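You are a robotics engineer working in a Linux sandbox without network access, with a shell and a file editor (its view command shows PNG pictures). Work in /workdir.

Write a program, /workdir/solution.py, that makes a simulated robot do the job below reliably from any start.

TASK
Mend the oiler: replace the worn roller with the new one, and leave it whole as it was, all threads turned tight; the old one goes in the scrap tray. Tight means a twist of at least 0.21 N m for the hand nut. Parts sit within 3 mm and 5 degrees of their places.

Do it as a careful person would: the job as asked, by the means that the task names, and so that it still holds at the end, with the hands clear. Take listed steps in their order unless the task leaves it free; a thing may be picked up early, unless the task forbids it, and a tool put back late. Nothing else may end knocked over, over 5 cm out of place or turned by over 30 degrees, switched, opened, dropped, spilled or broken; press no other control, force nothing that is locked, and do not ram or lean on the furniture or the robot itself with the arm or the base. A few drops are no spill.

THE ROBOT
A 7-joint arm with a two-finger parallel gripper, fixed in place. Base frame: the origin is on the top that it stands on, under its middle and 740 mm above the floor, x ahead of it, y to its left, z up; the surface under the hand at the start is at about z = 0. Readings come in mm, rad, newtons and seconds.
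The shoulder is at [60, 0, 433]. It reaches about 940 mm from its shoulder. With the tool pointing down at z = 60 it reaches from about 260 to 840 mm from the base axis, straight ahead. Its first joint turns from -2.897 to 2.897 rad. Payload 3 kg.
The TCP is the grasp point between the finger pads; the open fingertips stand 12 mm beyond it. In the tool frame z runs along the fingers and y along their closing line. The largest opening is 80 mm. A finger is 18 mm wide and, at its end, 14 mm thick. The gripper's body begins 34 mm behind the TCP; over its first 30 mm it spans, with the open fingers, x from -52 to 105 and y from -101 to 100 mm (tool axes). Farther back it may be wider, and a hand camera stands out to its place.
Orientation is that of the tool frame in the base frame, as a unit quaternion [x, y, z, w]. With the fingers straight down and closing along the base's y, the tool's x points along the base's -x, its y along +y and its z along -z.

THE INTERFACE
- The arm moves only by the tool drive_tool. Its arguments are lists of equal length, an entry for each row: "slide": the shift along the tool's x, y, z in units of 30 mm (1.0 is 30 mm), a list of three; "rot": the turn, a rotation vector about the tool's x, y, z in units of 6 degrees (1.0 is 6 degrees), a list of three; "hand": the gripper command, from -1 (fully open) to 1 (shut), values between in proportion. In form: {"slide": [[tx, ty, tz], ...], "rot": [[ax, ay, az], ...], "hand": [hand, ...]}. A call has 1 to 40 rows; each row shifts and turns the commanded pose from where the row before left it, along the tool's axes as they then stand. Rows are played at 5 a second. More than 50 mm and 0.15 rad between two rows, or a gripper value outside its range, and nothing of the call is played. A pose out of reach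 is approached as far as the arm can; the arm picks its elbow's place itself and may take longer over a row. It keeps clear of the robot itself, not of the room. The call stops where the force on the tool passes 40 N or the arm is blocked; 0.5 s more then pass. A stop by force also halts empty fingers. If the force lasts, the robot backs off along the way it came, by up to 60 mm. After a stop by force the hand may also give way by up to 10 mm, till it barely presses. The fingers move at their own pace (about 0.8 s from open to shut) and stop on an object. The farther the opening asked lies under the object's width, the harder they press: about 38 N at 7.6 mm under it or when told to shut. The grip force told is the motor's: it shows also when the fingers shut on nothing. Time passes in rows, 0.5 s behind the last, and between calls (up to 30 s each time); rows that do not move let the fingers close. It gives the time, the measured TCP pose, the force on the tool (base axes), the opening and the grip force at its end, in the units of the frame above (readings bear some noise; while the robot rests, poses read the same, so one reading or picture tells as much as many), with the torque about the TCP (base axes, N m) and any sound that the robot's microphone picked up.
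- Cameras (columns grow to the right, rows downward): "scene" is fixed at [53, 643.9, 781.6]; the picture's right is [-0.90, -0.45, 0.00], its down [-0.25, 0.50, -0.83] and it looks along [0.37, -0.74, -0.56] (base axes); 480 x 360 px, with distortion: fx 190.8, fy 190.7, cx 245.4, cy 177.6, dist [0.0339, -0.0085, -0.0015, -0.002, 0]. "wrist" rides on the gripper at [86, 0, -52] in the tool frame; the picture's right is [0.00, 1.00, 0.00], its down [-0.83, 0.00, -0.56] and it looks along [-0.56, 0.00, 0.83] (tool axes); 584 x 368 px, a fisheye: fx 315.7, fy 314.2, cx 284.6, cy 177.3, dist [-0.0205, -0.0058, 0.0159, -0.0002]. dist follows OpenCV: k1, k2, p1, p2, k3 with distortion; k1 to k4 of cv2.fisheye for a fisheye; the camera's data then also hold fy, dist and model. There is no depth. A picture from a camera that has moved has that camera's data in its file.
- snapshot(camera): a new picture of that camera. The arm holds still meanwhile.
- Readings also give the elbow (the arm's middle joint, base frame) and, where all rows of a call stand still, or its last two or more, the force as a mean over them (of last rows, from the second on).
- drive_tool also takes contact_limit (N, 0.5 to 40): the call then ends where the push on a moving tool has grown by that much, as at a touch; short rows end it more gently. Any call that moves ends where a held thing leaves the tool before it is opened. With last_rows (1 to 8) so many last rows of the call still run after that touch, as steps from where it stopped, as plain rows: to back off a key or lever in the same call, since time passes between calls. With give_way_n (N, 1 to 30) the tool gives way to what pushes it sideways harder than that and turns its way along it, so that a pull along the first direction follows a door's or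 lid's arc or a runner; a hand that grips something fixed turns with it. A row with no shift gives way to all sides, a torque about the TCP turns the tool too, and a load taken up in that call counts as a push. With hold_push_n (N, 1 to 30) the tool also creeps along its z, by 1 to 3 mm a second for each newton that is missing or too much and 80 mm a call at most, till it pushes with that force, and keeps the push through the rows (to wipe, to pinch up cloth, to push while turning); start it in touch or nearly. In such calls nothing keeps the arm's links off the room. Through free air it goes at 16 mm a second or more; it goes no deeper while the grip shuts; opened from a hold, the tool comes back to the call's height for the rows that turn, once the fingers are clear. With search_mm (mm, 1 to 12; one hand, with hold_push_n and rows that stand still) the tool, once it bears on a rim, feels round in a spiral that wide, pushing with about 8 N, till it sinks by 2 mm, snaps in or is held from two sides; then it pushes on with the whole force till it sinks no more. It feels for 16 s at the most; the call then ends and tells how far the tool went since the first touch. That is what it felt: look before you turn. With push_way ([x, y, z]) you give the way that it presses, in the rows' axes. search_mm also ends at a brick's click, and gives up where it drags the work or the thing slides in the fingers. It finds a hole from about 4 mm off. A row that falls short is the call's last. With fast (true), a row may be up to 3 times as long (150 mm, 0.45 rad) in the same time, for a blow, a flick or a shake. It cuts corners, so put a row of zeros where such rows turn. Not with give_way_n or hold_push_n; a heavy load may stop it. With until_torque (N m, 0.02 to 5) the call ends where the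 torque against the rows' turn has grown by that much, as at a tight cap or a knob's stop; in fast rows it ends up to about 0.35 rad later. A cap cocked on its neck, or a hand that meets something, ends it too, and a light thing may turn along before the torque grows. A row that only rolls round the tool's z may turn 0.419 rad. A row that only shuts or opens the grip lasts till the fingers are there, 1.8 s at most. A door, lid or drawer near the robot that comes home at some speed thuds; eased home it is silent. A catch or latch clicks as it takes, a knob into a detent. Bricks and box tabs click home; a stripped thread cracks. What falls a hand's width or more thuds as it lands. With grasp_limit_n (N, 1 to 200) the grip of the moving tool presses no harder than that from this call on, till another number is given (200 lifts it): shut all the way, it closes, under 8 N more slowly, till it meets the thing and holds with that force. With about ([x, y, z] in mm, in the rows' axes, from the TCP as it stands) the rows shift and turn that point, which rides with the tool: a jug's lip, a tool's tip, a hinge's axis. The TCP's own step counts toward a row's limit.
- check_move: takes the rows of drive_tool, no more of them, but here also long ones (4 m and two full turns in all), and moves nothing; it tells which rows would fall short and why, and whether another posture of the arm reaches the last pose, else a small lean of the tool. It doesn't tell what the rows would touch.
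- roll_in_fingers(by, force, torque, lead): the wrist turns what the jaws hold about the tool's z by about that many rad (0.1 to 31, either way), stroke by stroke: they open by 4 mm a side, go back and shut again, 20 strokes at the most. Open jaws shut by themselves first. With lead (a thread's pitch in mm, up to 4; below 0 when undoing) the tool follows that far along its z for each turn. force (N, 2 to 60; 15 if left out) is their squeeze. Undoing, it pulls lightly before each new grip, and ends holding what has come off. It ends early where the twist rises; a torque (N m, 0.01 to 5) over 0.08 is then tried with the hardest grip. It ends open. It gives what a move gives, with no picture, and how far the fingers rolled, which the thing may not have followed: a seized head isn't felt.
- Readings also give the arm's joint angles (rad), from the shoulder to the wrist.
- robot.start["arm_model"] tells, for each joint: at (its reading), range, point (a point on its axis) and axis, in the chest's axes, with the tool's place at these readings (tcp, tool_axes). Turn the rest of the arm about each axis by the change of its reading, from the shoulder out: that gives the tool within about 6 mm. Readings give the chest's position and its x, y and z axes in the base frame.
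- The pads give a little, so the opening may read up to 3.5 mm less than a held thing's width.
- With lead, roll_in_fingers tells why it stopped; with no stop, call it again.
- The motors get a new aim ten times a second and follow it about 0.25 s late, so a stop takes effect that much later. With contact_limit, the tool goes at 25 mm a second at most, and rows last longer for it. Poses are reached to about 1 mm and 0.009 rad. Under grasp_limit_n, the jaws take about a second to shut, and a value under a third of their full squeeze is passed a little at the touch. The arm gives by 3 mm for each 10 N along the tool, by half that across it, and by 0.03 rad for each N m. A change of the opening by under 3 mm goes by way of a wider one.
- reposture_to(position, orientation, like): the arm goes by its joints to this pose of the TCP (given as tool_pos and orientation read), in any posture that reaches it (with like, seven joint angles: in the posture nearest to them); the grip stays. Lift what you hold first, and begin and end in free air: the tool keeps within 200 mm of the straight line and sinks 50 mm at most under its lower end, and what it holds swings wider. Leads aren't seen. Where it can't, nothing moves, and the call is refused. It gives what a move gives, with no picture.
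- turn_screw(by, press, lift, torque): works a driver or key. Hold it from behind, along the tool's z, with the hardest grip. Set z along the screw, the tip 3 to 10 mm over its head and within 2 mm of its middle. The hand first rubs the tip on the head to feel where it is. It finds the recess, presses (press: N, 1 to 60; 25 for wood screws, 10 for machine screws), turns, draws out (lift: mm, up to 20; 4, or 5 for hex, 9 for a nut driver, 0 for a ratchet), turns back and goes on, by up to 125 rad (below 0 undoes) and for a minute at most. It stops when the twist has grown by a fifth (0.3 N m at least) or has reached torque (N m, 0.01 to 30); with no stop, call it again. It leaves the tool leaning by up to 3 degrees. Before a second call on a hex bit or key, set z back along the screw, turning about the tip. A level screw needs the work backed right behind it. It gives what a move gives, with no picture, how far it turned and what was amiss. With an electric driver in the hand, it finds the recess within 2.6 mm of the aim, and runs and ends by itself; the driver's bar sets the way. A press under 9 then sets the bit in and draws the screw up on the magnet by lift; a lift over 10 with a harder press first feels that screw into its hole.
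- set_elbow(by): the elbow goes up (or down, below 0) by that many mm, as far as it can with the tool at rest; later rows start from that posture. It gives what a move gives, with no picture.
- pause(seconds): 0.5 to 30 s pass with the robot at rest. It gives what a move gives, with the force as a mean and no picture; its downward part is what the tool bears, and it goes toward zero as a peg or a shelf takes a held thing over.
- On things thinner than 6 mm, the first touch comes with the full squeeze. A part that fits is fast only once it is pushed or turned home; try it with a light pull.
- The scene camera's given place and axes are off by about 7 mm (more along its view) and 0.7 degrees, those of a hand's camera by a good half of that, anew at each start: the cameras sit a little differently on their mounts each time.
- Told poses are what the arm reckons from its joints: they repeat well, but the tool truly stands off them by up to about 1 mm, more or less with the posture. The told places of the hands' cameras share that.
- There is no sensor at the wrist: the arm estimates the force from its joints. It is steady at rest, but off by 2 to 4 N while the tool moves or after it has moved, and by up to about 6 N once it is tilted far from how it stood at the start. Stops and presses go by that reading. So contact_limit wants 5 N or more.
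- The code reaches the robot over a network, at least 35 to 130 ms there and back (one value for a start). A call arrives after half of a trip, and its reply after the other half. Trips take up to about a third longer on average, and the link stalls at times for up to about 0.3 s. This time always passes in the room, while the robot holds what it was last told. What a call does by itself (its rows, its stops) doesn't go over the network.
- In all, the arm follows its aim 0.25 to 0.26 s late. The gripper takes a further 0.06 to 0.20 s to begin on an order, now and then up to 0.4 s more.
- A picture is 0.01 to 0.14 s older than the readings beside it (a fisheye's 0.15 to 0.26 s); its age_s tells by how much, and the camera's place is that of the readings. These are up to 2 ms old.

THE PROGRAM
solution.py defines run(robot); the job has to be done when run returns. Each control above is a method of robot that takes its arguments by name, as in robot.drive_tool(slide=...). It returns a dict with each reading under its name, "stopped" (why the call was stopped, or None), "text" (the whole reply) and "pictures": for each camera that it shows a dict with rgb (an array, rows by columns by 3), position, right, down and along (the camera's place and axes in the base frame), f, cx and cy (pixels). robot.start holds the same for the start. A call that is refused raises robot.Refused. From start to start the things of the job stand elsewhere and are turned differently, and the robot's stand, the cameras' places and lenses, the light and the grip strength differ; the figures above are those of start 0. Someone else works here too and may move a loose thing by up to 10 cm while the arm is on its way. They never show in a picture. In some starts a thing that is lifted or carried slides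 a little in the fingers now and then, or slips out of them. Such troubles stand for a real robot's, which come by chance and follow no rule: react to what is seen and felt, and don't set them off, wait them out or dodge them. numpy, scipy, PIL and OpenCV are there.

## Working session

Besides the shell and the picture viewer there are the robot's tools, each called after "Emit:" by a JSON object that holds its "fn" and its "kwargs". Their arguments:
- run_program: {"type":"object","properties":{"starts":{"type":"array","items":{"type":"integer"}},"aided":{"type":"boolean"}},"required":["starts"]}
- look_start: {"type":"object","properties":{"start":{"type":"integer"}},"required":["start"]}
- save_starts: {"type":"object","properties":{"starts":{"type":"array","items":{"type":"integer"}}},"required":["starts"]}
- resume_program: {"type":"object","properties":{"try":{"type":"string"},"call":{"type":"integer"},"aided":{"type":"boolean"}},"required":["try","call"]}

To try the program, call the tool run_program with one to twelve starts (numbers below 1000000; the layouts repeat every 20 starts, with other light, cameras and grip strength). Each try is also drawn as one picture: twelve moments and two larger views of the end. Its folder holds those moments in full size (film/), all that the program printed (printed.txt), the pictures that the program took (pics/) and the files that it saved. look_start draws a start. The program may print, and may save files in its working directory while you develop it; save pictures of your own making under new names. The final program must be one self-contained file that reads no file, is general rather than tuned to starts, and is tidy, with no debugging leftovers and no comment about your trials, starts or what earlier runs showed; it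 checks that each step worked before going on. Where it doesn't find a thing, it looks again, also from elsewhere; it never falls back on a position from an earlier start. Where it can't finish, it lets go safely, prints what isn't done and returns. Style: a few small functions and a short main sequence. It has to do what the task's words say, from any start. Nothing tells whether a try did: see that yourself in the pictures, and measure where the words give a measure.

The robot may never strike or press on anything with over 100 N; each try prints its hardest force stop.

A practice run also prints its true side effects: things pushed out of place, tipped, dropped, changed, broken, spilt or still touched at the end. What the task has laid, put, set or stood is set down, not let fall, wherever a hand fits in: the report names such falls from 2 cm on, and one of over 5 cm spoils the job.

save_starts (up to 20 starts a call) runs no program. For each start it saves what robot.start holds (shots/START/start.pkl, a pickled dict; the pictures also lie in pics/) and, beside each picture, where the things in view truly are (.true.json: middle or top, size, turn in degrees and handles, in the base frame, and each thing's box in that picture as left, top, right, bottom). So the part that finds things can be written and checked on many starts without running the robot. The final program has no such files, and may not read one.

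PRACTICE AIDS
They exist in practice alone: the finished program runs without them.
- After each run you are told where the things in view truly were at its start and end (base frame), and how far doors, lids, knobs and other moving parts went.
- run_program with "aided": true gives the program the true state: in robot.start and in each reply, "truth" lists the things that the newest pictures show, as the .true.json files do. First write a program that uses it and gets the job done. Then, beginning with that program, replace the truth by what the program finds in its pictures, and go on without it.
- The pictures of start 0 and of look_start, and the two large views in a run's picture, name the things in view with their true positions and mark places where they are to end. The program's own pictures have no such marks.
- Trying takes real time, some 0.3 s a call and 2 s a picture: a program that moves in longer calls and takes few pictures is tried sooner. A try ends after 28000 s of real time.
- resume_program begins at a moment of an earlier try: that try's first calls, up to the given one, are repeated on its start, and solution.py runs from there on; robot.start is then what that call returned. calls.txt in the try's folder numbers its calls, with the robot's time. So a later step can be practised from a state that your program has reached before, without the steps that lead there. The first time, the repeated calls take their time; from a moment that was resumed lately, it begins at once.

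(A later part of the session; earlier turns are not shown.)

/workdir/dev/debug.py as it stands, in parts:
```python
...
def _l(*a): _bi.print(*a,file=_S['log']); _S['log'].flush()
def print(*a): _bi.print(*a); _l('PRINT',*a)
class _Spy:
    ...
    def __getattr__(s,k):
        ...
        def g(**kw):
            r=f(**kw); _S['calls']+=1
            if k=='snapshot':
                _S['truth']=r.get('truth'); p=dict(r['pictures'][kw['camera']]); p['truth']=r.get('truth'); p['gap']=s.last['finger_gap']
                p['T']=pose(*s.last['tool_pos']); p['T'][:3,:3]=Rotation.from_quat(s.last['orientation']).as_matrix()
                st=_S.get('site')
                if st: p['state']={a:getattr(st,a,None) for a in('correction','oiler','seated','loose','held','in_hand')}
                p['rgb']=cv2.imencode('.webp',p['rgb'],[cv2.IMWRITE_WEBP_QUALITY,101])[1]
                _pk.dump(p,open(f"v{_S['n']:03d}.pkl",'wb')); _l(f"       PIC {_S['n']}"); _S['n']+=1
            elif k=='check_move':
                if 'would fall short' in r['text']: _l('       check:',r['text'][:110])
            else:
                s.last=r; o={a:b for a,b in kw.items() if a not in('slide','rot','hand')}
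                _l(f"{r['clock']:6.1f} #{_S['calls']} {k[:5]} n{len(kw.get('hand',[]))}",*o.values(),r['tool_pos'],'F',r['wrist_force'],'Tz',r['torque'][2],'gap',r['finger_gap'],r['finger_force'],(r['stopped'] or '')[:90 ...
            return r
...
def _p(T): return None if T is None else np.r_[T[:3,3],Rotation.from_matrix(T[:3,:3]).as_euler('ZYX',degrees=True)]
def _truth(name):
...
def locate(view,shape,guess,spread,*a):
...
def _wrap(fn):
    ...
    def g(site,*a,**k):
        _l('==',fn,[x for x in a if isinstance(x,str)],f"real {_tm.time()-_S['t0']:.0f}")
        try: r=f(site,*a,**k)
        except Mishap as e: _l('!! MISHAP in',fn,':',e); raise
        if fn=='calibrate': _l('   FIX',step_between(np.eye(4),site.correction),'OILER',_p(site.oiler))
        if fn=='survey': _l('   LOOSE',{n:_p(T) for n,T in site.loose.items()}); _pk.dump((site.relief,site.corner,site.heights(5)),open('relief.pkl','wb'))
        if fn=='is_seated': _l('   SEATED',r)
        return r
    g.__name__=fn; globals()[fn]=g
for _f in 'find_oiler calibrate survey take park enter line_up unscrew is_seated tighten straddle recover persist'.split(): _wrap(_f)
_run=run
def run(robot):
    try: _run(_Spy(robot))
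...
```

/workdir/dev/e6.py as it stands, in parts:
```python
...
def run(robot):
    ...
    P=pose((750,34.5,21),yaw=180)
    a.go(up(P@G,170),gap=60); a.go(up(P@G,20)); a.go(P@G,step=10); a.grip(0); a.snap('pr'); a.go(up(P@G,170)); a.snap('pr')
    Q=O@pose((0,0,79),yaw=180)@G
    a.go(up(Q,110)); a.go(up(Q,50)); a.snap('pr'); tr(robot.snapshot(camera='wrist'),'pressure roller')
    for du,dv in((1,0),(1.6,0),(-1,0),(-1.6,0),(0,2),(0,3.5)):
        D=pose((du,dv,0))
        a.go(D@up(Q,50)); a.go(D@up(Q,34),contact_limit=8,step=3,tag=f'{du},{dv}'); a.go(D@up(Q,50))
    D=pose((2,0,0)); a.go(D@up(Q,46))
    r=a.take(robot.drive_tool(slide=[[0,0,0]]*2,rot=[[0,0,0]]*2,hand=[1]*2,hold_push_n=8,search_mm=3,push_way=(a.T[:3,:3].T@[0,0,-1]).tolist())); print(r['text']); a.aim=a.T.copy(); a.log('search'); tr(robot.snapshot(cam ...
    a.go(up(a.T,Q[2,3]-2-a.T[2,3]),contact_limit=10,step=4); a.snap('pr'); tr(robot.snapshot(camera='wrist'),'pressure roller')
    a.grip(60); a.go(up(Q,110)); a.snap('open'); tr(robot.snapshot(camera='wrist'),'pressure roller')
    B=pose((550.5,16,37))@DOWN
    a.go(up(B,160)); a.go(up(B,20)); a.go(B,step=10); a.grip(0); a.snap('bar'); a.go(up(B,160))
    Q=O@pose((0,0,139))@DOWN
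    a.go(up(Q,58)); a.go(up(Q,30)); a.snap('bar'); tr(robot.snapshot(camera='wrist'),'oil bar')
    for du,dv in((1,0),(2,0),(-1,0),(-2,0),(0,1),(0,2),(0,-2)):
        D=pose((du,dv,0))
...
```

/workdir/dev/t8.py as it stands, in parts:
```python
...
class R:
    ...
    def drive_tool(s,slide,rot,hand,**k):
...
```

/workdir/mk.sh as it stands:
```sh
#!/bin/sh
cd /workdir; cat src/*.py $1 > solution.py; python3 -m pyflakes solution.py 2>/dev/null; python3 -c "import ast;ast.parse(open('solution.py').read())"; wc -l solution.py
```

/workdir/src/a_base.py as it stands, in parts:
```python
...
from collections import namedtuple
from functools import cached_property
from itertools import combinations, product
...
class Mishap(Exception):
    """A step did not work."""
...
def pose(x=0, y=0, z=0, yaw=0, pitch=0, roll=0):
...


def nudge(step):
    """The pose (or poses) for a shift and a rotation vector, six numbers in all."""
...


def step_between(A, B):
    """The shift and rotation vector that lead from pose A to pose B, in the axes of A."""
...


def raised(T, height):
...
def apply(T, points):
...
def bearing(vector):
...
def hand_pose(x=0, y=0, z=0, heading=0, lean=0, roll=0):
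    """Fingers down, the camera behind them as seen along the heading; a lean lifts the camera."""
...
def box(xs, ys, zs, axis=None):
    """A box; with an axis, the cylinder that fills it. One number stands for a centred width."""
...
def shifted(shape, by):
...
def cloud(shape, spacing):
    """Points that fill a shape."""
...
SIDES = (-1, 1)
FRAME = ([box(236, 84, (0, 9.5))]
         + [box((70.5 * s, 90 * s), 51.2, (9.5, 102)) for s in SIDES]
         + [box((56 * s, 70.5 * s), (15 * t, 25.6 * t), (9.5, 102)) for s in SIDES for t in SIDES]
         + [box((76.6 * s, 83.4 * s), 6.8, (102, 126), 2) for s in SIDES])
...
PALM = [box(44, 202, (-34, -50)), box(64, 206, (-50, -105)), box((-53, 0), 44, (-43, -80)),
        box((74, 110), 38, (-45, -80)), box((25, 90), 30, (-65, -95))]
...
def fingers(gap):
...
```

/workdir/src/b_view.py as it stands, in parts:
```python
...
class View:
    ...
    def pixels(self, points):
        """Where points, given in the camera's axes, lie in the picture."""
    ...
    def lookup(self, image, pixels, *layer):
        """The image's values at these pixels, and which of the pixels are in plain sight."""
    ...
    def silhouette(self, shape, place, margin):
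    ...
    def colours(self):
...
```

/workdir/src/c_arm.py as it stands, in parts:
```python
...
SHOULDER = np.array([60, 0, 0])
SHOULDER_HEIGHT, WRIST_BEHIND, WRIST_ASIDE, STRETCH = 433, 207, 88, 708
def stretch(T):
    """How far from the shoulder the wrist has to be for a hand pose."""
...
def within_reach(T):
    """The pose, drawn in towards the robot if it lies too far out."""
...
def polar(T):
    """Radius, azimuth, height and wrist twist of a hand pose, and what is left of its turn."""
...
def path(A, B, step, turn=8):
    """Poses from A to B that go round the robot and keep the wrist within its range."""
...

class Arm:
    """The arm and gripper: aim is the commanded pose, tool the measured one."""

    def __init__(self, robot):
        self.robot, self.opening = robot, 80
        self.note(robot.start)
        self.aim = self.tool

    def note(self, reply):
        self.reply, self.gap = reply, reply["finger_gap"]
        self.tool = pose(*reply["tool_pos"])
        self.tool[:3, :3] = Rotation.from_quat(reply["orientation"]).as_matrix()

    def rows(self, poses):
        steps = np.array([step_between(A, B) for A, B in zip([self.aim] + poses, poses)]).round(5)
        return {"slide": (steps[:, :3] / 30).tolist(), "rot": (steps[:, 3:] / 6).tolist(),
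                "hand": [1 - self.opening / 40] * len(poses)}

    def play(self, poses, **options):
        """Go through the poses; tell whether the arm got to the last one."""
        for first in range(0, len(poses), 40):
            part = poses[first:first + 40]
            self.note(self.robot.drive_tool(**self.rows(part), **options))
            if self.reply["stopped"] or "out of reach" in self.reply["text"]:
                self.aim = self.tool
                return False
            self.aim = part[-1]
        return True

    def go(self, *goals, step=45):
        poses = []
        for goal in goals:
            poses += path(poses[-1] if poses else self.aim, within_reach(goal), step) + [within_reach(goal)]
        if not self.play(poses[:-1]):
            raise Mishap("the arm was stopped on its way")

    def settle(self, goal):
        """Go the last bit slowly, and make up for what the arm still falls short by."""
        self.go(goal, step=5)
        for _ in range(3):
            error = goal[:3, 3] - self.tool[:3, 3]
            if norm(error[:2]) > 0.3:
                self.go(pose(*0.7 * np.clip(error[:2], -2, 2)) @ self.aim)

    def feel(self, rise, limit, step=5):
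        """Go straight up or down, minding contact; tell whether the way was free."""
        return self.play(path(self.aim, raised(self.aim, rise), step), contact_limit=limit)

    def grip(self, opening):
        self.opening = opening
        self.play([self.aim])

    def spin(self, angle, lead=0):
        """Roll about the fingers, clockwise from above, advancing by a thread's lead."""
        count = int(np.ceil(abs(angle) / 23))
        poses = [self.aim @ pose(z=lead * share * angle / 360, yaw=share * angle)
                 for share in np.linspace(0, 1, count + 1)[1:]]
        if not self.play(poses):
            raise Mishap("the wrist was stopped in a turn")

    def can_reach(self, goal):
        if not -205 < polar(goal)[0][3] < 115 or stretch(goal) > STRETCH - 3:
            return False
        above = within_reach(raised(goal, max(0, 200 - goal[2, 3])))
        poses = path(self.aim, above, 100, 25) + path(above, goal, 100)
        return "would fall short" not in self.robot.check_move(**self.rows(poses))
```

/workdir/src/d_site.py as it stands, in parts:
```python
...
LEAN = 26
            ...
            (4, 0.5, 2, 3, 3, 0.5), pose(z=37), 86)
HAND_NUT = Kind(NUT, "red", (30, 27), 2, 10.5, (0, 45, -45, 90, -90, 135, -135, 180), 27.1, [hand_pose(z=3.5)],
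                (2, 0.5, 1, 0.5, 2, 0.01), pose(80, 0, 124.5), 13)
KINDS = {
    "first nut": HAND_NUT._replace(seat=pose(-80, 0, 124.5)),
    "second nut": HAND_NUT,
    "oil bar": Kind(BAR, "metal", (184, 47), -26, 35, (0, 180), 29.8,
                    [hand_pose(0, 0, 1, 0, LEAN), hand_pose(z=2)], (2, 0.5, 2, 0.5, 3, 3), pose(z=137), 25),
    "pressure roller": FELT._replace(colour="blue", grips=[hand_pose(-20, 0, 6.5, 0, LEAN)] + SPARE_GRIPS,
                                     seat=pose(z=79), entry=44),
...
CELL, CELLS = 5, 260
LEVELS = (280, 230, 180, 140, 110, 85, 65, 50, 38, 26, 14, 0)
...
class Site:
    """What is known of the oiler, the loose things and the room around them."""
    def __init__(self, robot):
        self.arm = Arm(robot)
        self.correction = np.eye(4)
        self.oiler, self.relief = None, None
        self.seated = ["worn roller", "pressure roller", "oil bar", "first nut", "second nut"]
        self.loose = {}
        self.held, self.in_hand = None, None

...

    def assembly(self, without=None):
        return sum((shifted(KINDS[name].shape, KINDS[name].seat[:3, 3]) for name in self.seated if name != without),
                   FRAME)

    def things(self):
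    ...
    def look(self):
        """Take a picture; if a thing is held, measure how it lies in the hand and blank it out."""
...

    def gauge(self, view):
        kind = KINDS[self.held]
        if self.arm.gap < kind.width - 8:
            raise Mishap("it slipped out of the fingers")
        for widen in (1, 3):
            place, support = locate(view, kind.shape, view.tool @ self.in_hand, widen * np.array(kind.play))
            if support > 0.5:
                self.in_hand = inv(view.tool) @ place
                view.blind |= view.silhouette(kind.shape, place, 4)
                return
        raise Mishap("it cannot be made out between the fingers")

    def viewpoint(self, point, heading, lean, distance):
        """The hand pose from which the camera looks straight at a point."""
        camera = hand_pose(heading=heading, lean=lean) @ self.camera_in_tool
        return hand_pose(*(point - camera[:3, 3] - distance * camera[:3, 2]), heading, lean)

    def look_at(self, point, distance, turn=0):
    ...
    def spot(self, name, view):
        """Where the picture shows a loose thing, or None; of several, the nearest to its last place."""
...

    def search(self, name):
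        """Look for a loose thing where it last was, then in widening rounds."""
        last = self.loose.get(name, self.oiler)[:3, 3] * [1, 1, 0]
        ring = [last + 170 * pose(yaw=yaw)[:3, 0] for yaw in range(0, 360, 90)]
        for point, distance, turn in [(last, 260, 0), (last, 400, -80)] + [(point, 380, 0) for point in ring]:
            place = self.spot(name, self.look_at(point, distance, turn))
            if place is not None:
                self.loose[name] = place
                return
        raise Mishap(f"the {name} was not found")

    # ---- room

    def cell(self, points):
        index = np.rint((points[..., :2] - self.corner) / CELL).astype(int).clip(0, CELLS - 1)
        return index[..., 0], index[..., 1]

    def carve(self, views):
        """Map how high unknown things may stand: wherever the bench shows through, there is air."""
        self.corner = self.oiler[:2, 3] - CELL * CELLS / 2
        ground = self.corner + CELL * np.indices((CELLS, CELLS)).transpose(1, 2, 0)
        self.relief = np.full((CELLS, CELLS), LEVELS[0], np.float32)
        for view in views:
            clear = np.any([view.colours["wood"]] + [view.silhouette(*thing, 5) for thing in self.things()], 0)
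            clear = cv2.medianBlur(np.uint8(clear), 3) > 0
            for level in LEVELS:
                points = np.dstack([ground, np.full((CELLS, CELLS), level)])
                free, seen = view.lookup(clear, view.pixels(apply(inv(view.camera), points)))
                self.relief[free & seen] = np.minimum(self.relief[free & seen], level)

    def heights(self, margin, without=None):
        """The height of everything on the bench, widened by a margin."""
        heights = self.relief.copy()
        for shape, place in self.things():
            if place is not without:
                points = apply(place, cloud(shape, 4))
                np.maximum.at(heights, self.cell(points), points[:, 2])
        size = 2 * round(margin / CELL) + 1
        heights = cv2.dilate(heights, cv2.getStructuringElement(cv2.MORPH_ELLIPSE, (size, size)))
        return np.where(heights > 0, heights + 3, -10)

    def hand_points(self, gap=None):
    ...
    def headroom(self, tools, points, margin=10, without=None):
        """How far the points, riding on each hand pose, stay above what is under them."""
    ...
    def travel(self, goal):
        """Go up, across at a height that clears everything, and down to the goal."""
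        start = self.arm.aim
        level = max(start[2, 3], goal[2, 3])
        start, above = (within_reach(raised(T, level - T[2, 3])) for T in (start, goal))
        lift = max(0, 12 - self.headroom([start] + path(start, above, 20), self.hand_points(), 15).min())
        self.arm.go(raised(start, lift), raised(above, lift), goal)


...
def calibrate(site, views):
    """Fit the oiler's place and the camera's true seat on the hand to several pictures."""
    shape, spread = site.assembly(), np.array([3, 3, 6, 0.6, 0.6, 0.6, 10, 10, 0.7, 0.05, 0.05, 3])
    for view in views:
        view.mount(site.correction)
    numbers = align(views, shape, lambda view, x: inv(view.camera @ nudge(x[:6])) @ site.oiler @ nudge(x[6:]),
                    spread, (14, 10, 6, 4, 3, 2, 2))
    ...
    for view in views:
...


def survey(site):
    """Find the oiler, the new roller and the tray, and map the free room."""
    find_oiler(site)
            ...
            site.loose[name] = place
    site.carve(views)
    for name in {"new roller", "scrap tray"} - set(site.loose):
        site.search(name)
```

View /workdir/runs/012_start4/film.png

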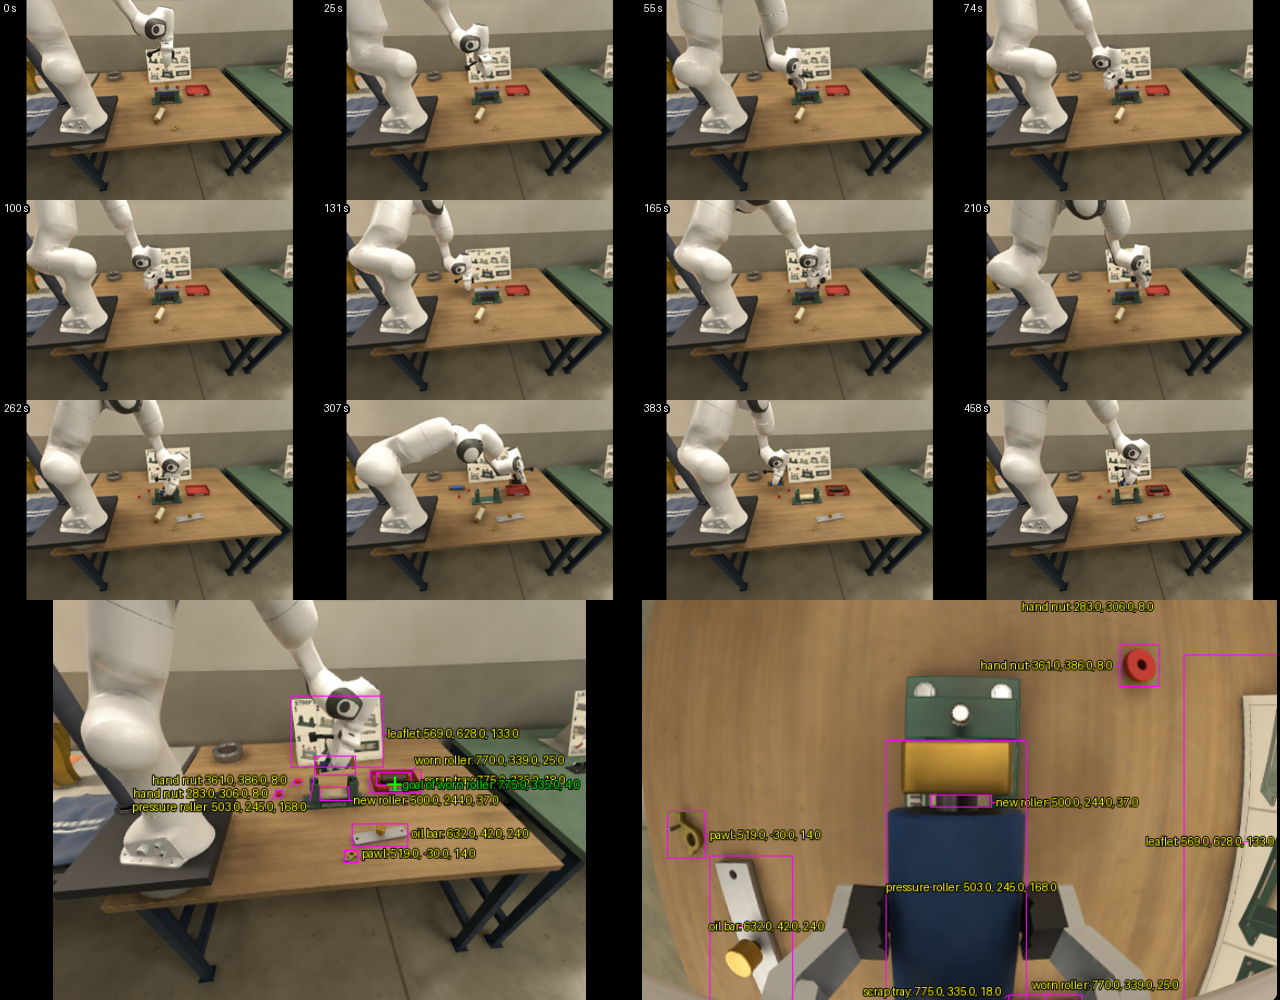

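```bash
cd /workdir && cp -r src src_012 && python3 - <<'EOF'
import re
def sub(f,a,b):
    s=open(f).read(); assert s.count(a)==1,(f,a,s.count(a)); open(f,'w').write(s.replace(a,b))
A='src/a_base.py'
s=open(A).read(); i=s.index('FRAME = '); j=s.index('TRAY = ')
s=s[:i]+'''FRAME = ([box(235.6, 83.3, (0, 9))]
         + [box((70.5 * s, 89.8 * s), 51.2, (9, 101)) for s in SIDES]
         + [box((56 * s, 70.5 * s), (15 * t, 25.6 * t), (9, 101)) for s in SIDES for t in SIDES]
         + [box((76.6 * s, 83.4 * s), 6.8, (101, 126), 2) for s in SIDES])
ROLLER = [box(103, 40, 40, 0)] + [box((56.9 * s, 69.7 * s), 25.8, 42) for s in SIDES]
BAR = ([box(183.8, 44, (-35.4, -23.2)), box(29.4, 29.4, (-12, 10.4), 2), box(31.6, 31.6, (10.4, 12.4), 2)]
       + [box((75.4 * s, 84.6 * s), 9.2, (-23.22, -23.2), 2) for s in SIDES])
NUT = [box(27.6, 27.6, 8, 2), box(16, 16, (-10.5, -4), 2), box(8.4, 8.4, (3.98, 4), 2)]
'''+s[j:]
open(A,'w').write(s)

C='src/c_arm.py'
s=open(C).read(); i=s.index('class Arm:')
s=s[:i]+'''class Arm:
    """The arm and gripper: aim is the commanded pose, tool the measured one."""

    def __init__(self, robot):
        self.robot, self.opening = robot, 80
        self.note(robot.start)
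        self.aim = self.tool

    def note(self, reply):
        self.reply, self.gap = reply, reply["finger_gap"]
        self.tool = pose(*reply["tool_pos"])
        self.tool[:3, :3] = Rotation.from_quat(reply["orientation"]).as_matrix()

    def rows(self, poses):
        """Rows through the poses, rounded as finely as the arm takes them, and the pose where they end."""
        aim, steps = self.aim, np.zeros((len(poses), 6))
        for step, T in zip(steps, poses):
            exact = step_between(aim, T)
            step[:] = np.r_[exact[:3].round(1), np.degrees(np.radians(exact[3:]).round(3))]
            aim = aim @ nudge(step)
        return {"slide": (steps[:, :3] / 30).tolist(), "rot": (steps[:, 3:] / 6).tolist(),
                "hand": [1 - self.opening / 40] * len(poses)}, aim

    def play(self, poses, **options):
        """Go through the poses; tell whether the arm got to the last one."""
        for first in range(0, len(poses), 40):
            rows, self.aim = self.rows(poses[first:first + 40])
            self.note(self.robot.drive_tool(**rows, **options))
            if self.reply["stopped"] or "out of reach" in self.reply["text"] or "search_mm" in options:
                self.aim = self.tool
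                return False
        return True

    def go(self, *goals, step=45):
        """Move through free air."""
        self.aim = self.aim @ nudge(step_between(self.aim, self.tool) / 2)
        poses = [self.aim]
        for goal in goals:
            poses += path(poses[-1], within_reach(goal), step)
        if not self.play(poses[1:] + poses[-1:]):
            raise Mishap("the arm was stopped on its way")

    def feel(self, goal, limit, step=5):
        """Go to a pose, or straight up by a height, minding contact; tell whether the way was free."""
        goal = raised(self.aim, goal) if np.isscalar(goal) else goal
        return self.play(path(self.aim, goal, step, 1), contact_limit=limit)

    def grip(self, opening):
        self.opening = min(80, opening)
        self.play([self.aim])

    def roll_left(self, way):
        """How far the wrist can still roll one way: clockwise from above is 1."""
        twist, joint = polar(self.aim)[0][3], np.degrees(self.reply["joint angles"][6])
        return min(90 - joint, 105 - twist) if way > 0 else max(-180 - joint, -195 - twist)

    def spin(self, angle, lead=0):
        """Roll about the fingers, clockwise from above, advancing by a thread's lead."""
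        shares = np.linspace(0, 1, int(abs(angle) / 23) + 2)[1:]
        if not self.play([self.aim @ pose(z=lead * share * angle / 360, yaw=share * angle) for share in shares]):
            raise Mishap("the wrist was stopped in a turn")

    def can_reach(self, goal):
        if not -205 < polar(goal)[0][3] < 115 or stretch(goal) > STRETCH - 3:
            return False
        above = within_reach(raised(goal, max(0, 200 - goal[2, 3])))
        rows, _ = self.rows(path(self.aim, above, 100, 25) + path(above, goal, 100))
        return "would fall short" not in self.robot.check_move(**rows)
'''
open(C,'w').write(s)
EOF
grep -n "OUT\|elbow" runs/012_start11/log.txt | head -8 | cut -c1-260; grep -n "roll_" runs/012_start2/log.txt runs/012_start14/log.txt | cut -c1-330; grep -n -B6 "not where it was" runs/012_start0/log.txt | head -12 | cut -c1-200; sed -n '/== persist \[.first nut/,+12p' runs/012_start11/log.txt | head -14 | cut -c1-200
```

```text
42:  52.4 #39 drive n11 [328.1, -17.7, 130.2] F [-3.6, -4.5, 0.5] Tz -0.18 gap 27.0 38.6  OUT[-1.052, -1.721, 2.033, 2.96, 2.058, 1.637, -3.656] 
47:  56.6 #41 drive n9 25 [328.4, -14.6, 164.4] F [0.9, -1.2, -0.5] Tz -0.08 gap 42.0 0.1  OUT[-1.037, -1.73, 1.895, 2.99, 1.913, 1.676, -3.646] 
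58:  73.8 #50 drive n11 [328.7, -18.1, 130.3] F [1.1, -8.8, 0.5] Tz -0.14 gap 27.2 37.4  OUT[-1.045, -1.728, 2.037, 2.96, 2.058, 1.639, -3.656] 
63:  77.3 #52 drive n9 25 [327.3, -14.3, 165.0] F [-1.7, -1.6, 0.2] Tz -0.12 gap 42.2 0.0  OUT[-1.018, -1.723, 1.902, 3.0, 1.923, 1.662, -3.648] 
74:  94.5 #61 drive n11 [328.5, -18.0, 130.1] F [2.1, -8.8, 0.4] Tz -0.08 gap 27.2 37.7  OUT[-1.052, -1.723, 2.03, 2.955, 2.044, 1.635, -3.653] 
79:  98.1 #63 drive n9 25 [327.3, -14.1, 164.8] F [-0.4, -0.4, 0.7] Tz -0.14 gap 42.2 0.0  OUT[-1.03, -1.724, 1.894, 2.99, 1.904, 1.67, -3.643] 
90: 115.0 #72 drive n11 [328.1, -17.6, 130.0] F [-1.6, -3.9, 1.4] Tz -0.1 gap 27.1 38.2  OUT[-1.047, -1.723, 2.035, 2.958, 2.054, 1.634, -3.649] 
95: 118.3 #74 drive n9 25 [327.6, -14.4, 164.4] F [0.6, -2.7, -0.1] Tz -0.07 gap 42.1 0.1  OUT[-1.026, -1.723, 1.899, 2.993, 1.913, 1.663, -3.643] 
runs/012_start2/log.txt:864: 807.1 #657 roll_ n0 9 25 1.25 0.38 [583.7, 307.1, 126.7] F [-1.2, -1.5, 2.8] Tz -0.05 gap 42.6 0.0 the twist at the wrist rose to the torque asked for  ['fingers rolled: 2.443']
runs/012_start2/log.txt:865: 819.5 #658 roll_ n0 9 25 1.25 0.38 [583.6, 307.1, 126.4] F [-1.0, -1.4, 3.3] Tz -0.28 gap 41.9 0.2 the twist at the wrist rose to the torque asked for  ['fingers rolled: 0.017']
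runs/012_start2/log.txt:1235:1109.6 #910 roll_ n0 9 25 1.25 0.38 [470.2, 194.2, 127.0] F [0.7, -0.6, 1.7] Tz -0.03 gap 42.6 0.1 the twist at the wrist rose to the torque asked for  ['fingers rolled: 2.723']
runs/012_start2/log.txt:1236:1151.4 #911 roll_ n0 9 25 1.25 0.38 [470.5, 194.4, 127.5] F [0.2, 0.0, 3.3] Tz -0.09 gap 41.6 0.2 the twist at the wrist rose to the torque asked for  ['fingers rolled: 5.672']
runs/012_start14/log.txt:637: 725.6 #490 roll_ n0 9 25 1.25 0.38 [529.3, 194.7, 125.5] F [-1.0, -0.3, 1.0] Tz -0.02 gap 42.6 0.0 the twist at the wrist rose to the torque asked for  ['fingers rolled: 3.805']
runs/012_start14/log.txt:638: 764.8 #491 roll_ n0 9 25 1.25 0.38 [529.0, 194.7, 127.4] F [0.5, -1.4, -0.3] Tz -0.04 gap 42.1 0.2 the twist at the wrist rose to the torque asked for  ['fingers rolled: 5.271']
207-       INHAND worn roller [ 0.63  0.26 -2.92 -0.12  0.64  0.01] oil [  1.26   0.32 127.58   0.1    1.01  -0.21] truth [([457.0, -181.0, 130.0], -45.0, 0)]
208- 295.0 #182 drive n28 [746.6, -335.3, 104.5] F [0.4, 3.2, -2.4] Tz -0.07 gap 39.6 37.5   
209-       PIC 18
210-       locate ROLLER [ 723.14 -309.98   95.72  132.86   -0.28    0.07] moved [-0.19 -0.35  0.35  0.07 -0.43 -0.09] q 0.81
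211-       INHAND worn roller [ 0.44 -0.09 -2.57 -0.04  0.21 -0.08] oil [280.58  97.25  95.78 177.73  -0.29   0.06] truth [([724.0, -309.0, 98.0], 133.0, 0)]
212-       locate TRAY [ 714.13 -313.11    1.14  -47.57    0.02   -0.2 ] moved [-1.42 -8.61  1.24 -0.16  0.   -0.12] q 0.71
213:PRINT The worn roller: the scrap tray is not where it was.
== persist ['first nut'] real 56
== unscrew ['first nut'] real 56
== straddle ['first nut'] real 56
  41.7 #31 drive n7 [328.7, -18.0, 153.9] F [-0.7, -1.8, 0.7] Tz -0.02 gap 80.0 0.0   
  42.8 #32 drive n1 [329.0, -17.6, 154.1] F [-0.7, -1.0, 0.9] Tz -0.1 gap 39.5 0.1   
  43.6 #33 drive n1 [329.0, -17.5, 151.5] F [0.4, -0.2, 1.3] Tz -0.12 gap 39.5 0.0   
  44.4 #34 drive n1 [329.8, -18.1, 151.4] F [-0.3, -1.1, 1.9] Tz -0.08 gap 39.5 0.0   
  45.1 #35 drive n1 [329.0, -17.7, 151.3] F [1.0, -2.1, 1.4] Tz -0.14 gap 39.5 0.2   
  45.9 #36 drive n1 [329.2, -17.9, 151.3] F [0.8, -1.8, 1.2] Tz -0.07 gap 39.5 0.0   
  47.4 #37 drive n5 10 [329.3, -17.9, 128.9] F [-0.8, -1.4, 1.0] Tz -0.06 gap 39.5 0.0   
  48.4 #38 drive n1 [328.8, -18.0, 128.9] F [-4.2, -2.0, 0.6] Tz -0.18 gap 27.0 38.1   
  52.4 #39 drive n11 [328.1, -17.7, 130.2] F [-3.6, -4.5, 0.5] Tz -0.18 gap 27.0 38.6  OUT[-1.052, -1.721, 2.033, 2.96, 2.058, 1.637, -3.656] 
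!! MISHAP in unscrew : the wrist was stopped in a turn
```

```bash
cd /workdir && python3 - <<'EOF'
def sub(f,a,b):
    s=open(f).read(); assert s.count(a)==1,(f,a,s.count(a)); open(f,'w').write(s.replace(a,b))
D='src/d_site.py'
sub(D,'[hand_pose(-20, 0, 6.5, 0, LEAN)]','[hand_pose(-5, 0, 6.5, 0, 8)]')
sub(D,'''27.1, [hand_pose(z=3.5)],
                (2, 0.5, 1, 0.5, 2, 0.01), pose(80, 0, 124.5), 13)''','''27.1, [hand_pose(z=4)],
                (2, 0.5, 0.7, 0.5, 2, 0.01), pose(80, 0, 124.5), 12.5)''')
sub(D,'pose(z=137), 25)','pose(z=137), 24)')
sub(D,'''        self.oiler, self.relief = None, None
''','''        self.oiler, self.relief = None, np.full((CELLS, CELLS), LEVELS[0], np.float32)
''')
sub(D,'''        self.loose = {}
''','''        self.loose, self.slack = {}, dict.fromkeys(KINDS, 0)
''')
sub(D,'''    def assembly(self, without=None):''','''    def holds(self):
        return self.held is not None and self.arm.gap > KINDS[self.held].width - 8

    def assembly(self, without=None):''')
s=open(D).read(); i=s.index('    def gauge('); j=s.index('    def viewpoint(')
s=s[:i]+'''    def gauge(self, view):
        """A held thing may have slid, or swung about the line between the fingers."""
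        if not self.holds():
            raise Mishap("it slipped out of the fingers")
        kind, fits = KINDS[self.held], []
        for swing, widen in [(0, 1), (0, 3)] + [(swing * side, 2) for swing in (10, 22, 35, 50) for side in SIDES]:
            fits.append(locate(view, kind.shape, view.tool @ pose(pitch=swing) @ self.in_hand,
                               widen * np.array(kind.play)))
            if fits[-1][1] > 0.65:
                break
        place, support = max(fits, key=lambda fit: fit[1] + 0.05 * (fit is fits[0]))
        if support < 0.45:
            raise Mishap("it cannot be made out between the fingers")
        self.in_hand = inv(view.tool) @ place
        view.blind |= view.silhouette(kind.shape, place, 4)

'''+s[j:]
i=s.index('    def search('); j=s.index('    # ---- room')
s=s[:i]+'''    def search(self, name):
        """Look for a loose thing where it last was, then in widening rounds."""
        last = self.loose.get(name, self.oiler)[:3, 3] * [1, 1, 0]
        rounds = [last + radius * pose(yaw=yaw)[:3, 0]
                  for radius, yaws in ((170, 90), (400, 45)) for yaw in range(0, 360, yaws)]
        for point, distance, turn in [(last, 260, 0), (last, 400, -80)] + [(point, 380, 0) for point in rounds]:
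            place = self.spot(name, self.look_at(point, distance, turn))
            if place is not None:
                self.loose[name] = place
                return
        raise Mishap(f"the {name} was not found")

'''+s[j:]
i=s.index('    def cell('); j=s.index('    def heights(')
s=s[:i]+'''    def cell(self, points):
        index = np.rint((points[..., :2] - self.oiler[:2, 3]) / CELL + CELLS / 2).astype(int).clip(0, CELLS - 1)
        return index[..., 0], index[..., 1]

    def carve(self, view):
        """Map how high unknown things may stand: wherever the bench shows through, there is air."""
        ground = self.oiler[:2, 3] + CELL * (np.indices((CELLS, CELLS)).transpose(1, 2, 0) - CELLS / 2)
        clear = np.any([view.colours["wood"]] + [view.silhouette(*thing, 5) for thing in self.things()], 0)
        clear = cv2.medianBlur(np.uint8(clear), 3) > 0
        for level in LEVELS:
            points = np.dstack([ground, np.full((CELLS, CELLS), level)])
            free, seen = view.lookup(clear, view.pixels(apply(inv(view.camera), points)))
            self.relief[free & seen] = np.minimum(self.relief[free & seen], level)

'''+s[j:]
open(D,'w').write(s)
sub(D,'''        self.arm.go(raised(start, lift), raised(above, lift), goal)''','''        self.arm.go(raised(start, lift), raised(above, lift), goal, step=25 if self.held else 45)''')
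sub(D,'''    site.carve(views)
''','''    for view in views:
        site.carve(view)
''')
sub(D,'10, 10, 0.7, 0.05, 0.05, 3]','10, 10, 0.5, 0.05, 0.05, 3]')
sub('src/c_arm.py','''    def can_reach(self''','''    def raise_elbow(self):
        if abs(self.reply["joint angles"][2]) > 0.7:
            self.note(self.robot.set_elbow(by=300))
            self.aim = self.tool

    def can_reach(self''')
EOF
cat > src/e_job.py <<'EOF'


# ---------------------------------------------------------------- where things can go

def seat_for(site, name, in_hand):
    """A part's seat, turned so that the arm reaches it; None if the hand would not fit in."""
    kind = KINDS[name]
    frame = apply(in_hand @ inv(kind.seat), cloud(FRAME[1:], 3))
    hand = PALM + fingers(kind.width + 20)
    if abs(in_hand[1, 2]) > 0.14 or any((abs(frame - centre) < half).all(1).any() for centre, half, _ in hand):
        return None
    seats = (site.seat(name) @ pose(yaw=turn) for turn in kind.turns)
    return next((seat for seat in seats if site.arm.can_reach(seat @ inv(in_hand))), None)


def place_in_tray(site, name, in_hand):
    """A place in the scrap tray that the arm reaches, as near its middle as may be; or None."""
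    places = (site.loose["scrap tray"] @ pose(x, 0, 4 + KINDS[name].rest, turn)
              for x in (0, 12, -12) for turn in (0, 180))
    return next((place for place in places if site.arm.can_reach(place @ inv(in_hand))), None)


def place_on_bench(site, name, in_hand):
    """The handiest free place on the bench, with room to take the thing up again; or None."""
    kind = KINDS[name]
    body, hand = cloud(kind.shape, 12), cloud(PALM + fingers(80), 25)
    points = np.vstack([body + [0, 0, 2]] + [apply(grip, hand) for grip in (inv(in_hand), kind.grips[0])])
    places = np.array([site.oiler @ pose(x, y) for x, y in product(range(-400, 401, 20), repeat=2)])
    places[:, 2, 3] = kind.rest
    spots = places[:, :2, 3]
    cost = norm(spots - site.oiler[:2, 3], axis=1) + 3 * np.maximum(0, abs(norm(spots, axis=1) - 520) - 100)
    for other, place in site.loose.items():
        cost += 2 * np.maximum(0, (200 if other == "new roller" else 110) - norm(spots - place[:2, 3], axis=1))
    cost += 150 * (site.heights(75)[site.cell(spots)] > 0)
    free = (site.headroom(places, points, 20) > 0) & (norm(spots, axis=1) > 380)
    return next((place for place in places[free][np.argsort(cost[free])[:40]]
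                 if site.arm.can_reach(place @ inv(in_hand))), None)


# ---------------------------------------------------------------- taking and putting down

def choose_grip(site, name, destination):
    """A thing's pose and a grip on it; if there is one, such that it can go on to its destination."""
    kind, seated = KINDS[name], name in site.seated
    place = site.seat(name) if seated else site.loose[name]
    hand, second_best = site.hand_points(kind.width + 24), None
    for grip, turn in product(kind.grips[:1] if seated else kind.grips, kind.turns):
        goal = place @ pose(yaw=turn) @ grip
        if (seated or site.headroom(goal, hand, 5, without=place) > 0) and site.arm.can_reach(goal):
            if seated or destination(site, name, inv(grip)) is not None:
                return place @ pose(yaw=turn), grip
            second_best = second_best or (place @ pose(yaw=turn), grip)
    if second_best is None:
        for turn in (0, 90, 170, -90):
            site.carve(site.look_at(place[:3, 3], 300, turn))
        raise Mishap("there is no room for the hand")
    return second_best


def confirm(site, name, place):
    """Check in a fresh picture that a loose thing still lies there; return its refined pose."""
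    shape = KINDS[name].shape
    found, support = locate(site.look(), shape, place, (3, 3, 0.5, 0.2, 0.2, 0.01 if shape is NUT else 1.5))
    if support < 0.55 or norm(step_between(place, found)) > 14:
        raise Mishap(f"the {name} is not where it was")
    return pose(*found[:2, 3], place[2, 3], bearing(found[:, 0]))


def release(site, height):
    site.arm.grip(KINDS[site.held].width + 18)
    site.held = None
    if not site.arm.feel(height, 15):
        raise Mishap("the hand did not come clear")


def lift(site, name, in_hand, height):
    """Shut the fingers on a thing, lift it, and see how it lies in them."""
    arm, start = site.arm, site.arm.aim
    arm.grip(0)
    if abs(arm.gap - KINDS[name].width) > 4:
        raise Mishap("the fingers did not close on it")
    site.held, site.in_hand = name, in_hand
    if not arm.feel(height, 20):
        if site.holds():
            arm.feel(start, 10)
        release(site, height)
        raise Mishap("it did not come free")
    site.loose.pop(name, None)
    site.seated = [other for other in site.seated if other != name]
    site.look()


def take(site, name, destination):
    arm, kind = site.arm, KINDS[name]
    place, grip = choose_grip(site, name, destination)
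    site.travel(raised(place @ grip, kind.entry + 15 if name in site.seated else 70))
    arm.grip(kind.width + 24)
    if name in site.loose:
        place = confirm(site, name, place)
    arm.go(raised(place @ grip, arm.aim[2, 3] - (place @ grip)[2, 3] - 5))
    if not arm.feel(place @ grip, 10):
        raise Mishap("the hand met something on its way down")
    lift(site, name, inv(arm.tool) @ place, kind.entry + 6 if name in site.seated else 45)


def levelled(in_hand):
    """How a thing will lie in the hand once the bench has swung it back from a steep slant."""
    lean = bearing((-in_hand[2, 2], in_hand[0, 2]))
    return pose(pitch=lean - np.clip(lean, -12, 32)) @ in_hand


def set_down(site, place):
    """Lower the held thing from above a place until it rests there, and let go."""
    arm, name = site.arm, site.held
    goal = place @ inv(levelled(site.in_hand))
    arm.go(raised(goal, arm.aim[2, 3] - goal[2, 3] - 5), step=15)
    arm.feel(raised(goal, -2), 8)
    if arm.tool[2, 3] > goal[2, 3] + 6:
        raise Mishap("something lies in the way")
    site.loose[name] = place
    release(site, 30)


def park(site):
    place = place_on_bench(site, site.held, levelled(site.in_hand))
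    if place is None:
        raise Mishap("there is no free place on the bench")
    site.travel(raised(place @ inv(levelled(site.in_hand)), 55))
    site.look()
    set_down(site, place)


def fetch(site, name, destination):
    """Get a thing into the hand in a way that suits its destination, and return that place."""
    for _ in range(4):
        if not site.held:
            take(site, name, destination)
        place = destination(site, name, site.in_hand)
        if place is not None:
            return place
        park(site)
    raise Mishap("no grip was found that suits")


# ---------------------------------------------------------------- fitting parts

TRIAL_SHIFTS = [(0, 0), (0, 0), (0.9, 0), (-0.9, 0), (0, 0.9), (0, -0.9)]
PITCH, THREAD, TIGHT = 1.25, 7.5, 0.38


def height_over(site, seat):
    """How high the held part still is over its seat, at its highest end."""
    points = cloud(KINDS[site.held].shape, 50)
    return (apply(inv(seat) @ site.arm.tool @ site.in_hand, points) - points)[:, 2].max()


def line_up(site, seat):
    """Bring the held part over its seat, and judge both from the same picture."""
    site.travel(raised(seat @ inv(site.in_hand), KINDS[site.held].entry + 14))
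    oiler, support = locate(site.look(), site.assembly(), site.oiler, (0.7, 0.7, 0.4, 0.05, 0.05, 0.15))
    if seat_for(site, site.held, site.in_hand) is None:
        raise Mishap("it lies too far askew in the fingers")
    step = step_between(site.oiler, oiler) * [1, 1, 0, 0, 0, 1]
    return site.oiler @ nudge(step) @ inv(site.oiler) @ seat if support > 0.5 and norm(step) < 2.5 else seat


def hang_in(site, rim):
    """Dip one end of a roller into its slot, feel along for the end wall, and lower the other end."""
    arm, corner = site.arm, pose(-69.7, 0, -21)
    rim, grip = rim @ corner, inv(site.in_hand @ corner)
    arm.go(rim @ pose(2.5, 0, 6, pitch=-4.5) @ grip, step=5)
    if arm.feel(-11, 8, step=2):
        arm.feel(rim @ pose(-4, 0, -5, pitch=-4.5) @ grip, 5, step=0.5)
        wall = step_between(rim, arm.tool @ inv(grip))[0]
        if arm.feel(rim @ pose(wall + 0.4, 0, -5) @ grip, 10, step=2):
            arm.feel(-4, 10, step=2)


def slip_on(site, tip):
    """Lower the bar or a nut over the studs; a nut that bears on the tip is felt round till it sinks."""
    arm, is_nut = site.arm, KINDS[site.held].shape is NUT
    arm.go(raised(tip, 5) @ inv(site.in_hand), step=5)
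    arm.feel(-12 if is_nut else -13, 8, step=2)
    if is_nut and height_over(site, tip) > -3:
        arm.play([arm.aim] * 2, hold_push_n=8, search_mm=3.5, push_way=(-arm.tool[2, :3]).tolist())


def enter(site, seat):
    """Start the held part into its slots or over its studs."""
    kind = KINDS[site.held]
    for shift in TRIAL_SHIFTS:
        start = hang_in if kind.shape is ROLLER else slip_on
        start(site, line_up(site, seat) @ pose(*shift, kind.entry))
        site.look()
        if height_over(site, seat) < kind.entry - (2.5 if kind.shape is NUT else 4):
            return
        if not site.arm.feel(22, 25):
            break
    raise Mishap("it would not go in")


def off_seat(site, name):
    """Look at a part in the oiler; return its shift and turn from its seat, or None if it is not there."""
    kind, seat = KINDS[name], site.seat(name)
    view = site.look_at(seat[:3, 3], 210, 70)
    around = shifted(site.assembly(without=name), -kind.seat[:3, 3])
    spread = (1.5, 1.5, 4, 1, 1, 0.01 if kind.shape is NUT else 1)
    found, support = locate(view, kind.shape, seat, spread, around)
    return step_between(seat, found) if support > 0.5 else None


def is_seated(site, name):
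    error = off_seat(site, name)
    return error is not None and norm(error[:3]) < 3.5 and norm(error[3:]) < 4


def fit(site, name):
    """Put a roller or the bar in its seat."""
    if name not in site.seated:
        seat = fetch(site, name, seat_for)
        enter(site, seat)
        site.arm.feel((seat @ inv(site.in_hand))[2, 3] - 3 - site.arm.aim[2, 3], 10)
        site.look()
        if height_over(site, seat) > 6:
            raise Mishap("it stuck on the way down")
        site.seated.append(name)
        release(site, KINDS[name].entry + 10)
    if not is_seated(site, name):
        take(site, name, seat_for)
        raise Mishap("it did not sit right")


# ---------------------------------------------------------------- the nuts

def straddle(site, name):
    """Put the open fingers round a nut on its stud, with the wrist in the middle of its range."""
    arm, kind = site.arm, KINDS[name]
    centre = raised(site.seat(name), site.slack[name])[:3, 3]
    goal = pose(*centre, bearing(centre - SHOULDER) + 45) @ kind.grips[0]
    site.travel(raised(goal, 30))
    arm.grip(kind.width + 12)
    arm.go(raised(goal, 22))
    if not arm.feel(goal, 10):
        raise Mishap("the hand met something on its way down")


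def stroke(site, name, way, squeeze):
    """Wind the wrist back with open fingers, grip a nut and turn it: on if way is 1, off if it is -1."""
    arm, width = site.arm, KINDS[name].width
    arm.grip(width + 12)
    arm.spin(arm.roll_left(-way))
    arm.grip(width - squeeze)
    if abs(arm.gap - width) > 4:
        raise Mishap("the fingers did not close on it")
    angle = min(arm.roll_left(way), (site.slack[name] - 0.3) * 360 / PITCH) if way > 0 else arm.roll_left(way)
    arm.spin(angle, PITCH if way > 0 or site.slack[name] < THREAD else 0)
    site.slack[name] = min(site.slack[name] - angle * PITCH / 360, THREAD + 0.5)


def unscrew(site, name):
    arm = site.arm
    straddle(site, name)
    for _ in range(16):
        stroke(site, name, -1, 20)
        if site.slack[name] > THREAD + 0.1:
            start = arm.aim
            if arm.feel(4, 8, step=1):
                return lift(site, name, inv(KINDS[name].grips[0]), 18)
            arm.go(start)
    raise Mishap("it did not come off its stud")


def tighten(site, name):
    """Turn a nut until the wrist feels it come tight."""
    arm, site.slack[name] = site.arm, 0.5
    for _ in range(6):
        straddle(site, name)
        arm.note(arm.robot.roll_in_fingers(by=8, force=25, lead=PITCH, torque=TIGHT))
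        arm.aim, arm.opening = arm.tool, arm.gap
        is_tight = "rose to the torque" in (arm.reply["stopped"] or "")
        arm.feel(30, 15)
        if is_tight:
            return
    raise Mishap("it did not come tight")


def screw_on(site, name):
    if name not in site.seated:
        enter(site, fetch(site, name, seat_for))
        site.seated.append(name)
        site.slack[name] = THREAD
        release(site, 20)
    straddle(site, name)
    while site.slack[name] > 0.5:
        stroke(site, name, 1, 4)
    site.arm.grip(KINDS[name].width + 12)
    site.arm.feel(30, 15)
    tighten(site, name)
    if not is_seated(site, name):
        raise Mishap("it did not run down its stud")


# ---------------------------------------------------------------- the job

def lay_aside(site, name):
    if name in site.seated:
        unscrew(site, name) if KINDS[name].shape is NUT else take(site, name, place_on_bench)
    if site.held:
        park(site)


def scrap(site, name):
    place = fetch(site, name, place_in_tray)
    site.travel(raised(place @ inv(site.in_hand), 70))
    tray = site.loose["scrap tray"]
    site.loose["scrap tray"] = confirm(site, "scrap tray", tray)
    set_down(site, site.loose["scrap tray"] @ inv(tray) @ place)


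def get_clear(site):
    arm = site.arm
    if not site.holds():
        arm.grip(arm.gap + 15)
    arm.feel(max(10, 175 - arm.tool[2, 3]), 25)


def recover(site, name):
    """Get clear, and find out afresh where things are."""
    if site.held and not site.holds():
        last = site.arm.tool @ site.in_hand
        site.held, site.loose[name] = None, pose(*last[:2, 3], KINDS[name].rest, bearing(last[:, 0]))
    get_clear(site)
    if name == "worn roller":
        site.search("scrap tray")
    if site.held:
        return
    by_oiler = name in site.seated or norm((site.loose[name] - site.seat(name))[:2, 3]) < 25
    error = off_seat(site, name) if by_oiler else None
    site.seated = [other for other in site.seated if other != name]
    if error is not None:
        site.loose.pop(name, None)
        site.seated.append(name)
        site.slack[name] = np.clip(error[2], 0, THREAD)
    else:
        site.search(name)


def persist(site, step, name):
    for _ in range(6):
        try:
            site.arm.raise_elbow()
            return step(site, name)
        except Mishap as trouble:
            print(f"The {name}: {trouble}.")
            recover(site, name)
    raise Mishap(f"the {name} could not be dealt with")


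def give_up(site):
    """Put down what the hand holds, and leave the hand up in the air."""
    with suppress(Mishap):
        if site.holds():
            park(site)
    get_clear(site)


JOB = [(lay_aside, "first nut"), (lay_aside, "second nut"), (lay_aside, "oil bar"), (lay_aside, "pressure roller"),
       (scrap, "worn roller"), (fit, "new roller"), (fit, "pressure roller"), (fit, "oil bar"),
       (screw_on, "second nut"), (screw_on, "first nut")]


def run(robot):
    site, to_do = Site(robot), list(JOB)
    try:
        survey(site)
        while to_do:
            persist(site, *to_do[0])
            to_do.pop(0)
        print("The oiler is mended.")
    except Mishap as trouble:
        give_up(site)
        print(f"Stopped: {trouble}. Not done:", ", ".join(f"{step.__name__} {name}" for step, name in to_do))
EOF
sed -i 's/^from functools import cached_property/from contextlib import suppress\nfrom functools import cached_property/' src/a_base.py
python3 - <<'EOF'
s=open('/workdir/dev/debug.py').read()
s=s.replace("site.relief,site.corner,","site.relief,site.oiler[:2,3]-CELL*CELLS/2,")
s=s.replace("unscrew is_seated tighten","hang_in slip_on unscrew is_seated off_seat tighten")
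s=s.replace("if fn=='is_seated': _l('   SEATED',r)","if fn in('is_seated','off_seat'): _l('   SEATED',r)")
s=s.replace("'OUT'+str(r['joint angles']) if 'out of reach' in r['text'] else ''","('OUT' if 'out of reach' in r['text'] else ''),'q37',r['joint angles'][2],r['joint angles'][6]")
s=s.replace("if 'sound' in l or 'heard' in l or 'rolled' in l]","if 'sound' in l or 'heard' in l or 'rolled' in l or 'first touch' in l]")
s=s.replace("_run=run\n",'''_ho=height_over
def height_over(site,seat):
    h=_ho(site,seat); _l('   HEIGHT',round(h,1),'part',_p(inv(seat)@site.arm.tool@site.in_hand)); return h
_ti=tighten
def tighten(site,name):
    _ti(site,name)
    if not VERIFY: return
    arm=site.arm
    def yaw():
        site.look(); s=site.seat(name)[:2,3]
        return [(t[0][2],t[1]) for t in _truth(name) if norm(t[0][:2]-s)<10]
    y0=yaw(); straddle(site,name); arm.grip(0); arm.play([arm.aim]*3); t0=arm.reply['torque'][2]
    arm.spin(60); arm.play([arm.aim]*3); t1=arm.reply['torque'][2]; arm.grip(40); arm.play([arm.aim]*3); t2=arm.reply['torque'][2]; arm.feel(30,15)
    _l('   VERIFY',y0,yaw(),t0,t1,t2)
VERIFY=True
_run=run
''')
s=s.replace("push_way","push_way")
open('/workdir/dev/debug.py','w').write(s)
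EOF
./mk.sh dev/debug.py
```

```text
1125 solution.py
```

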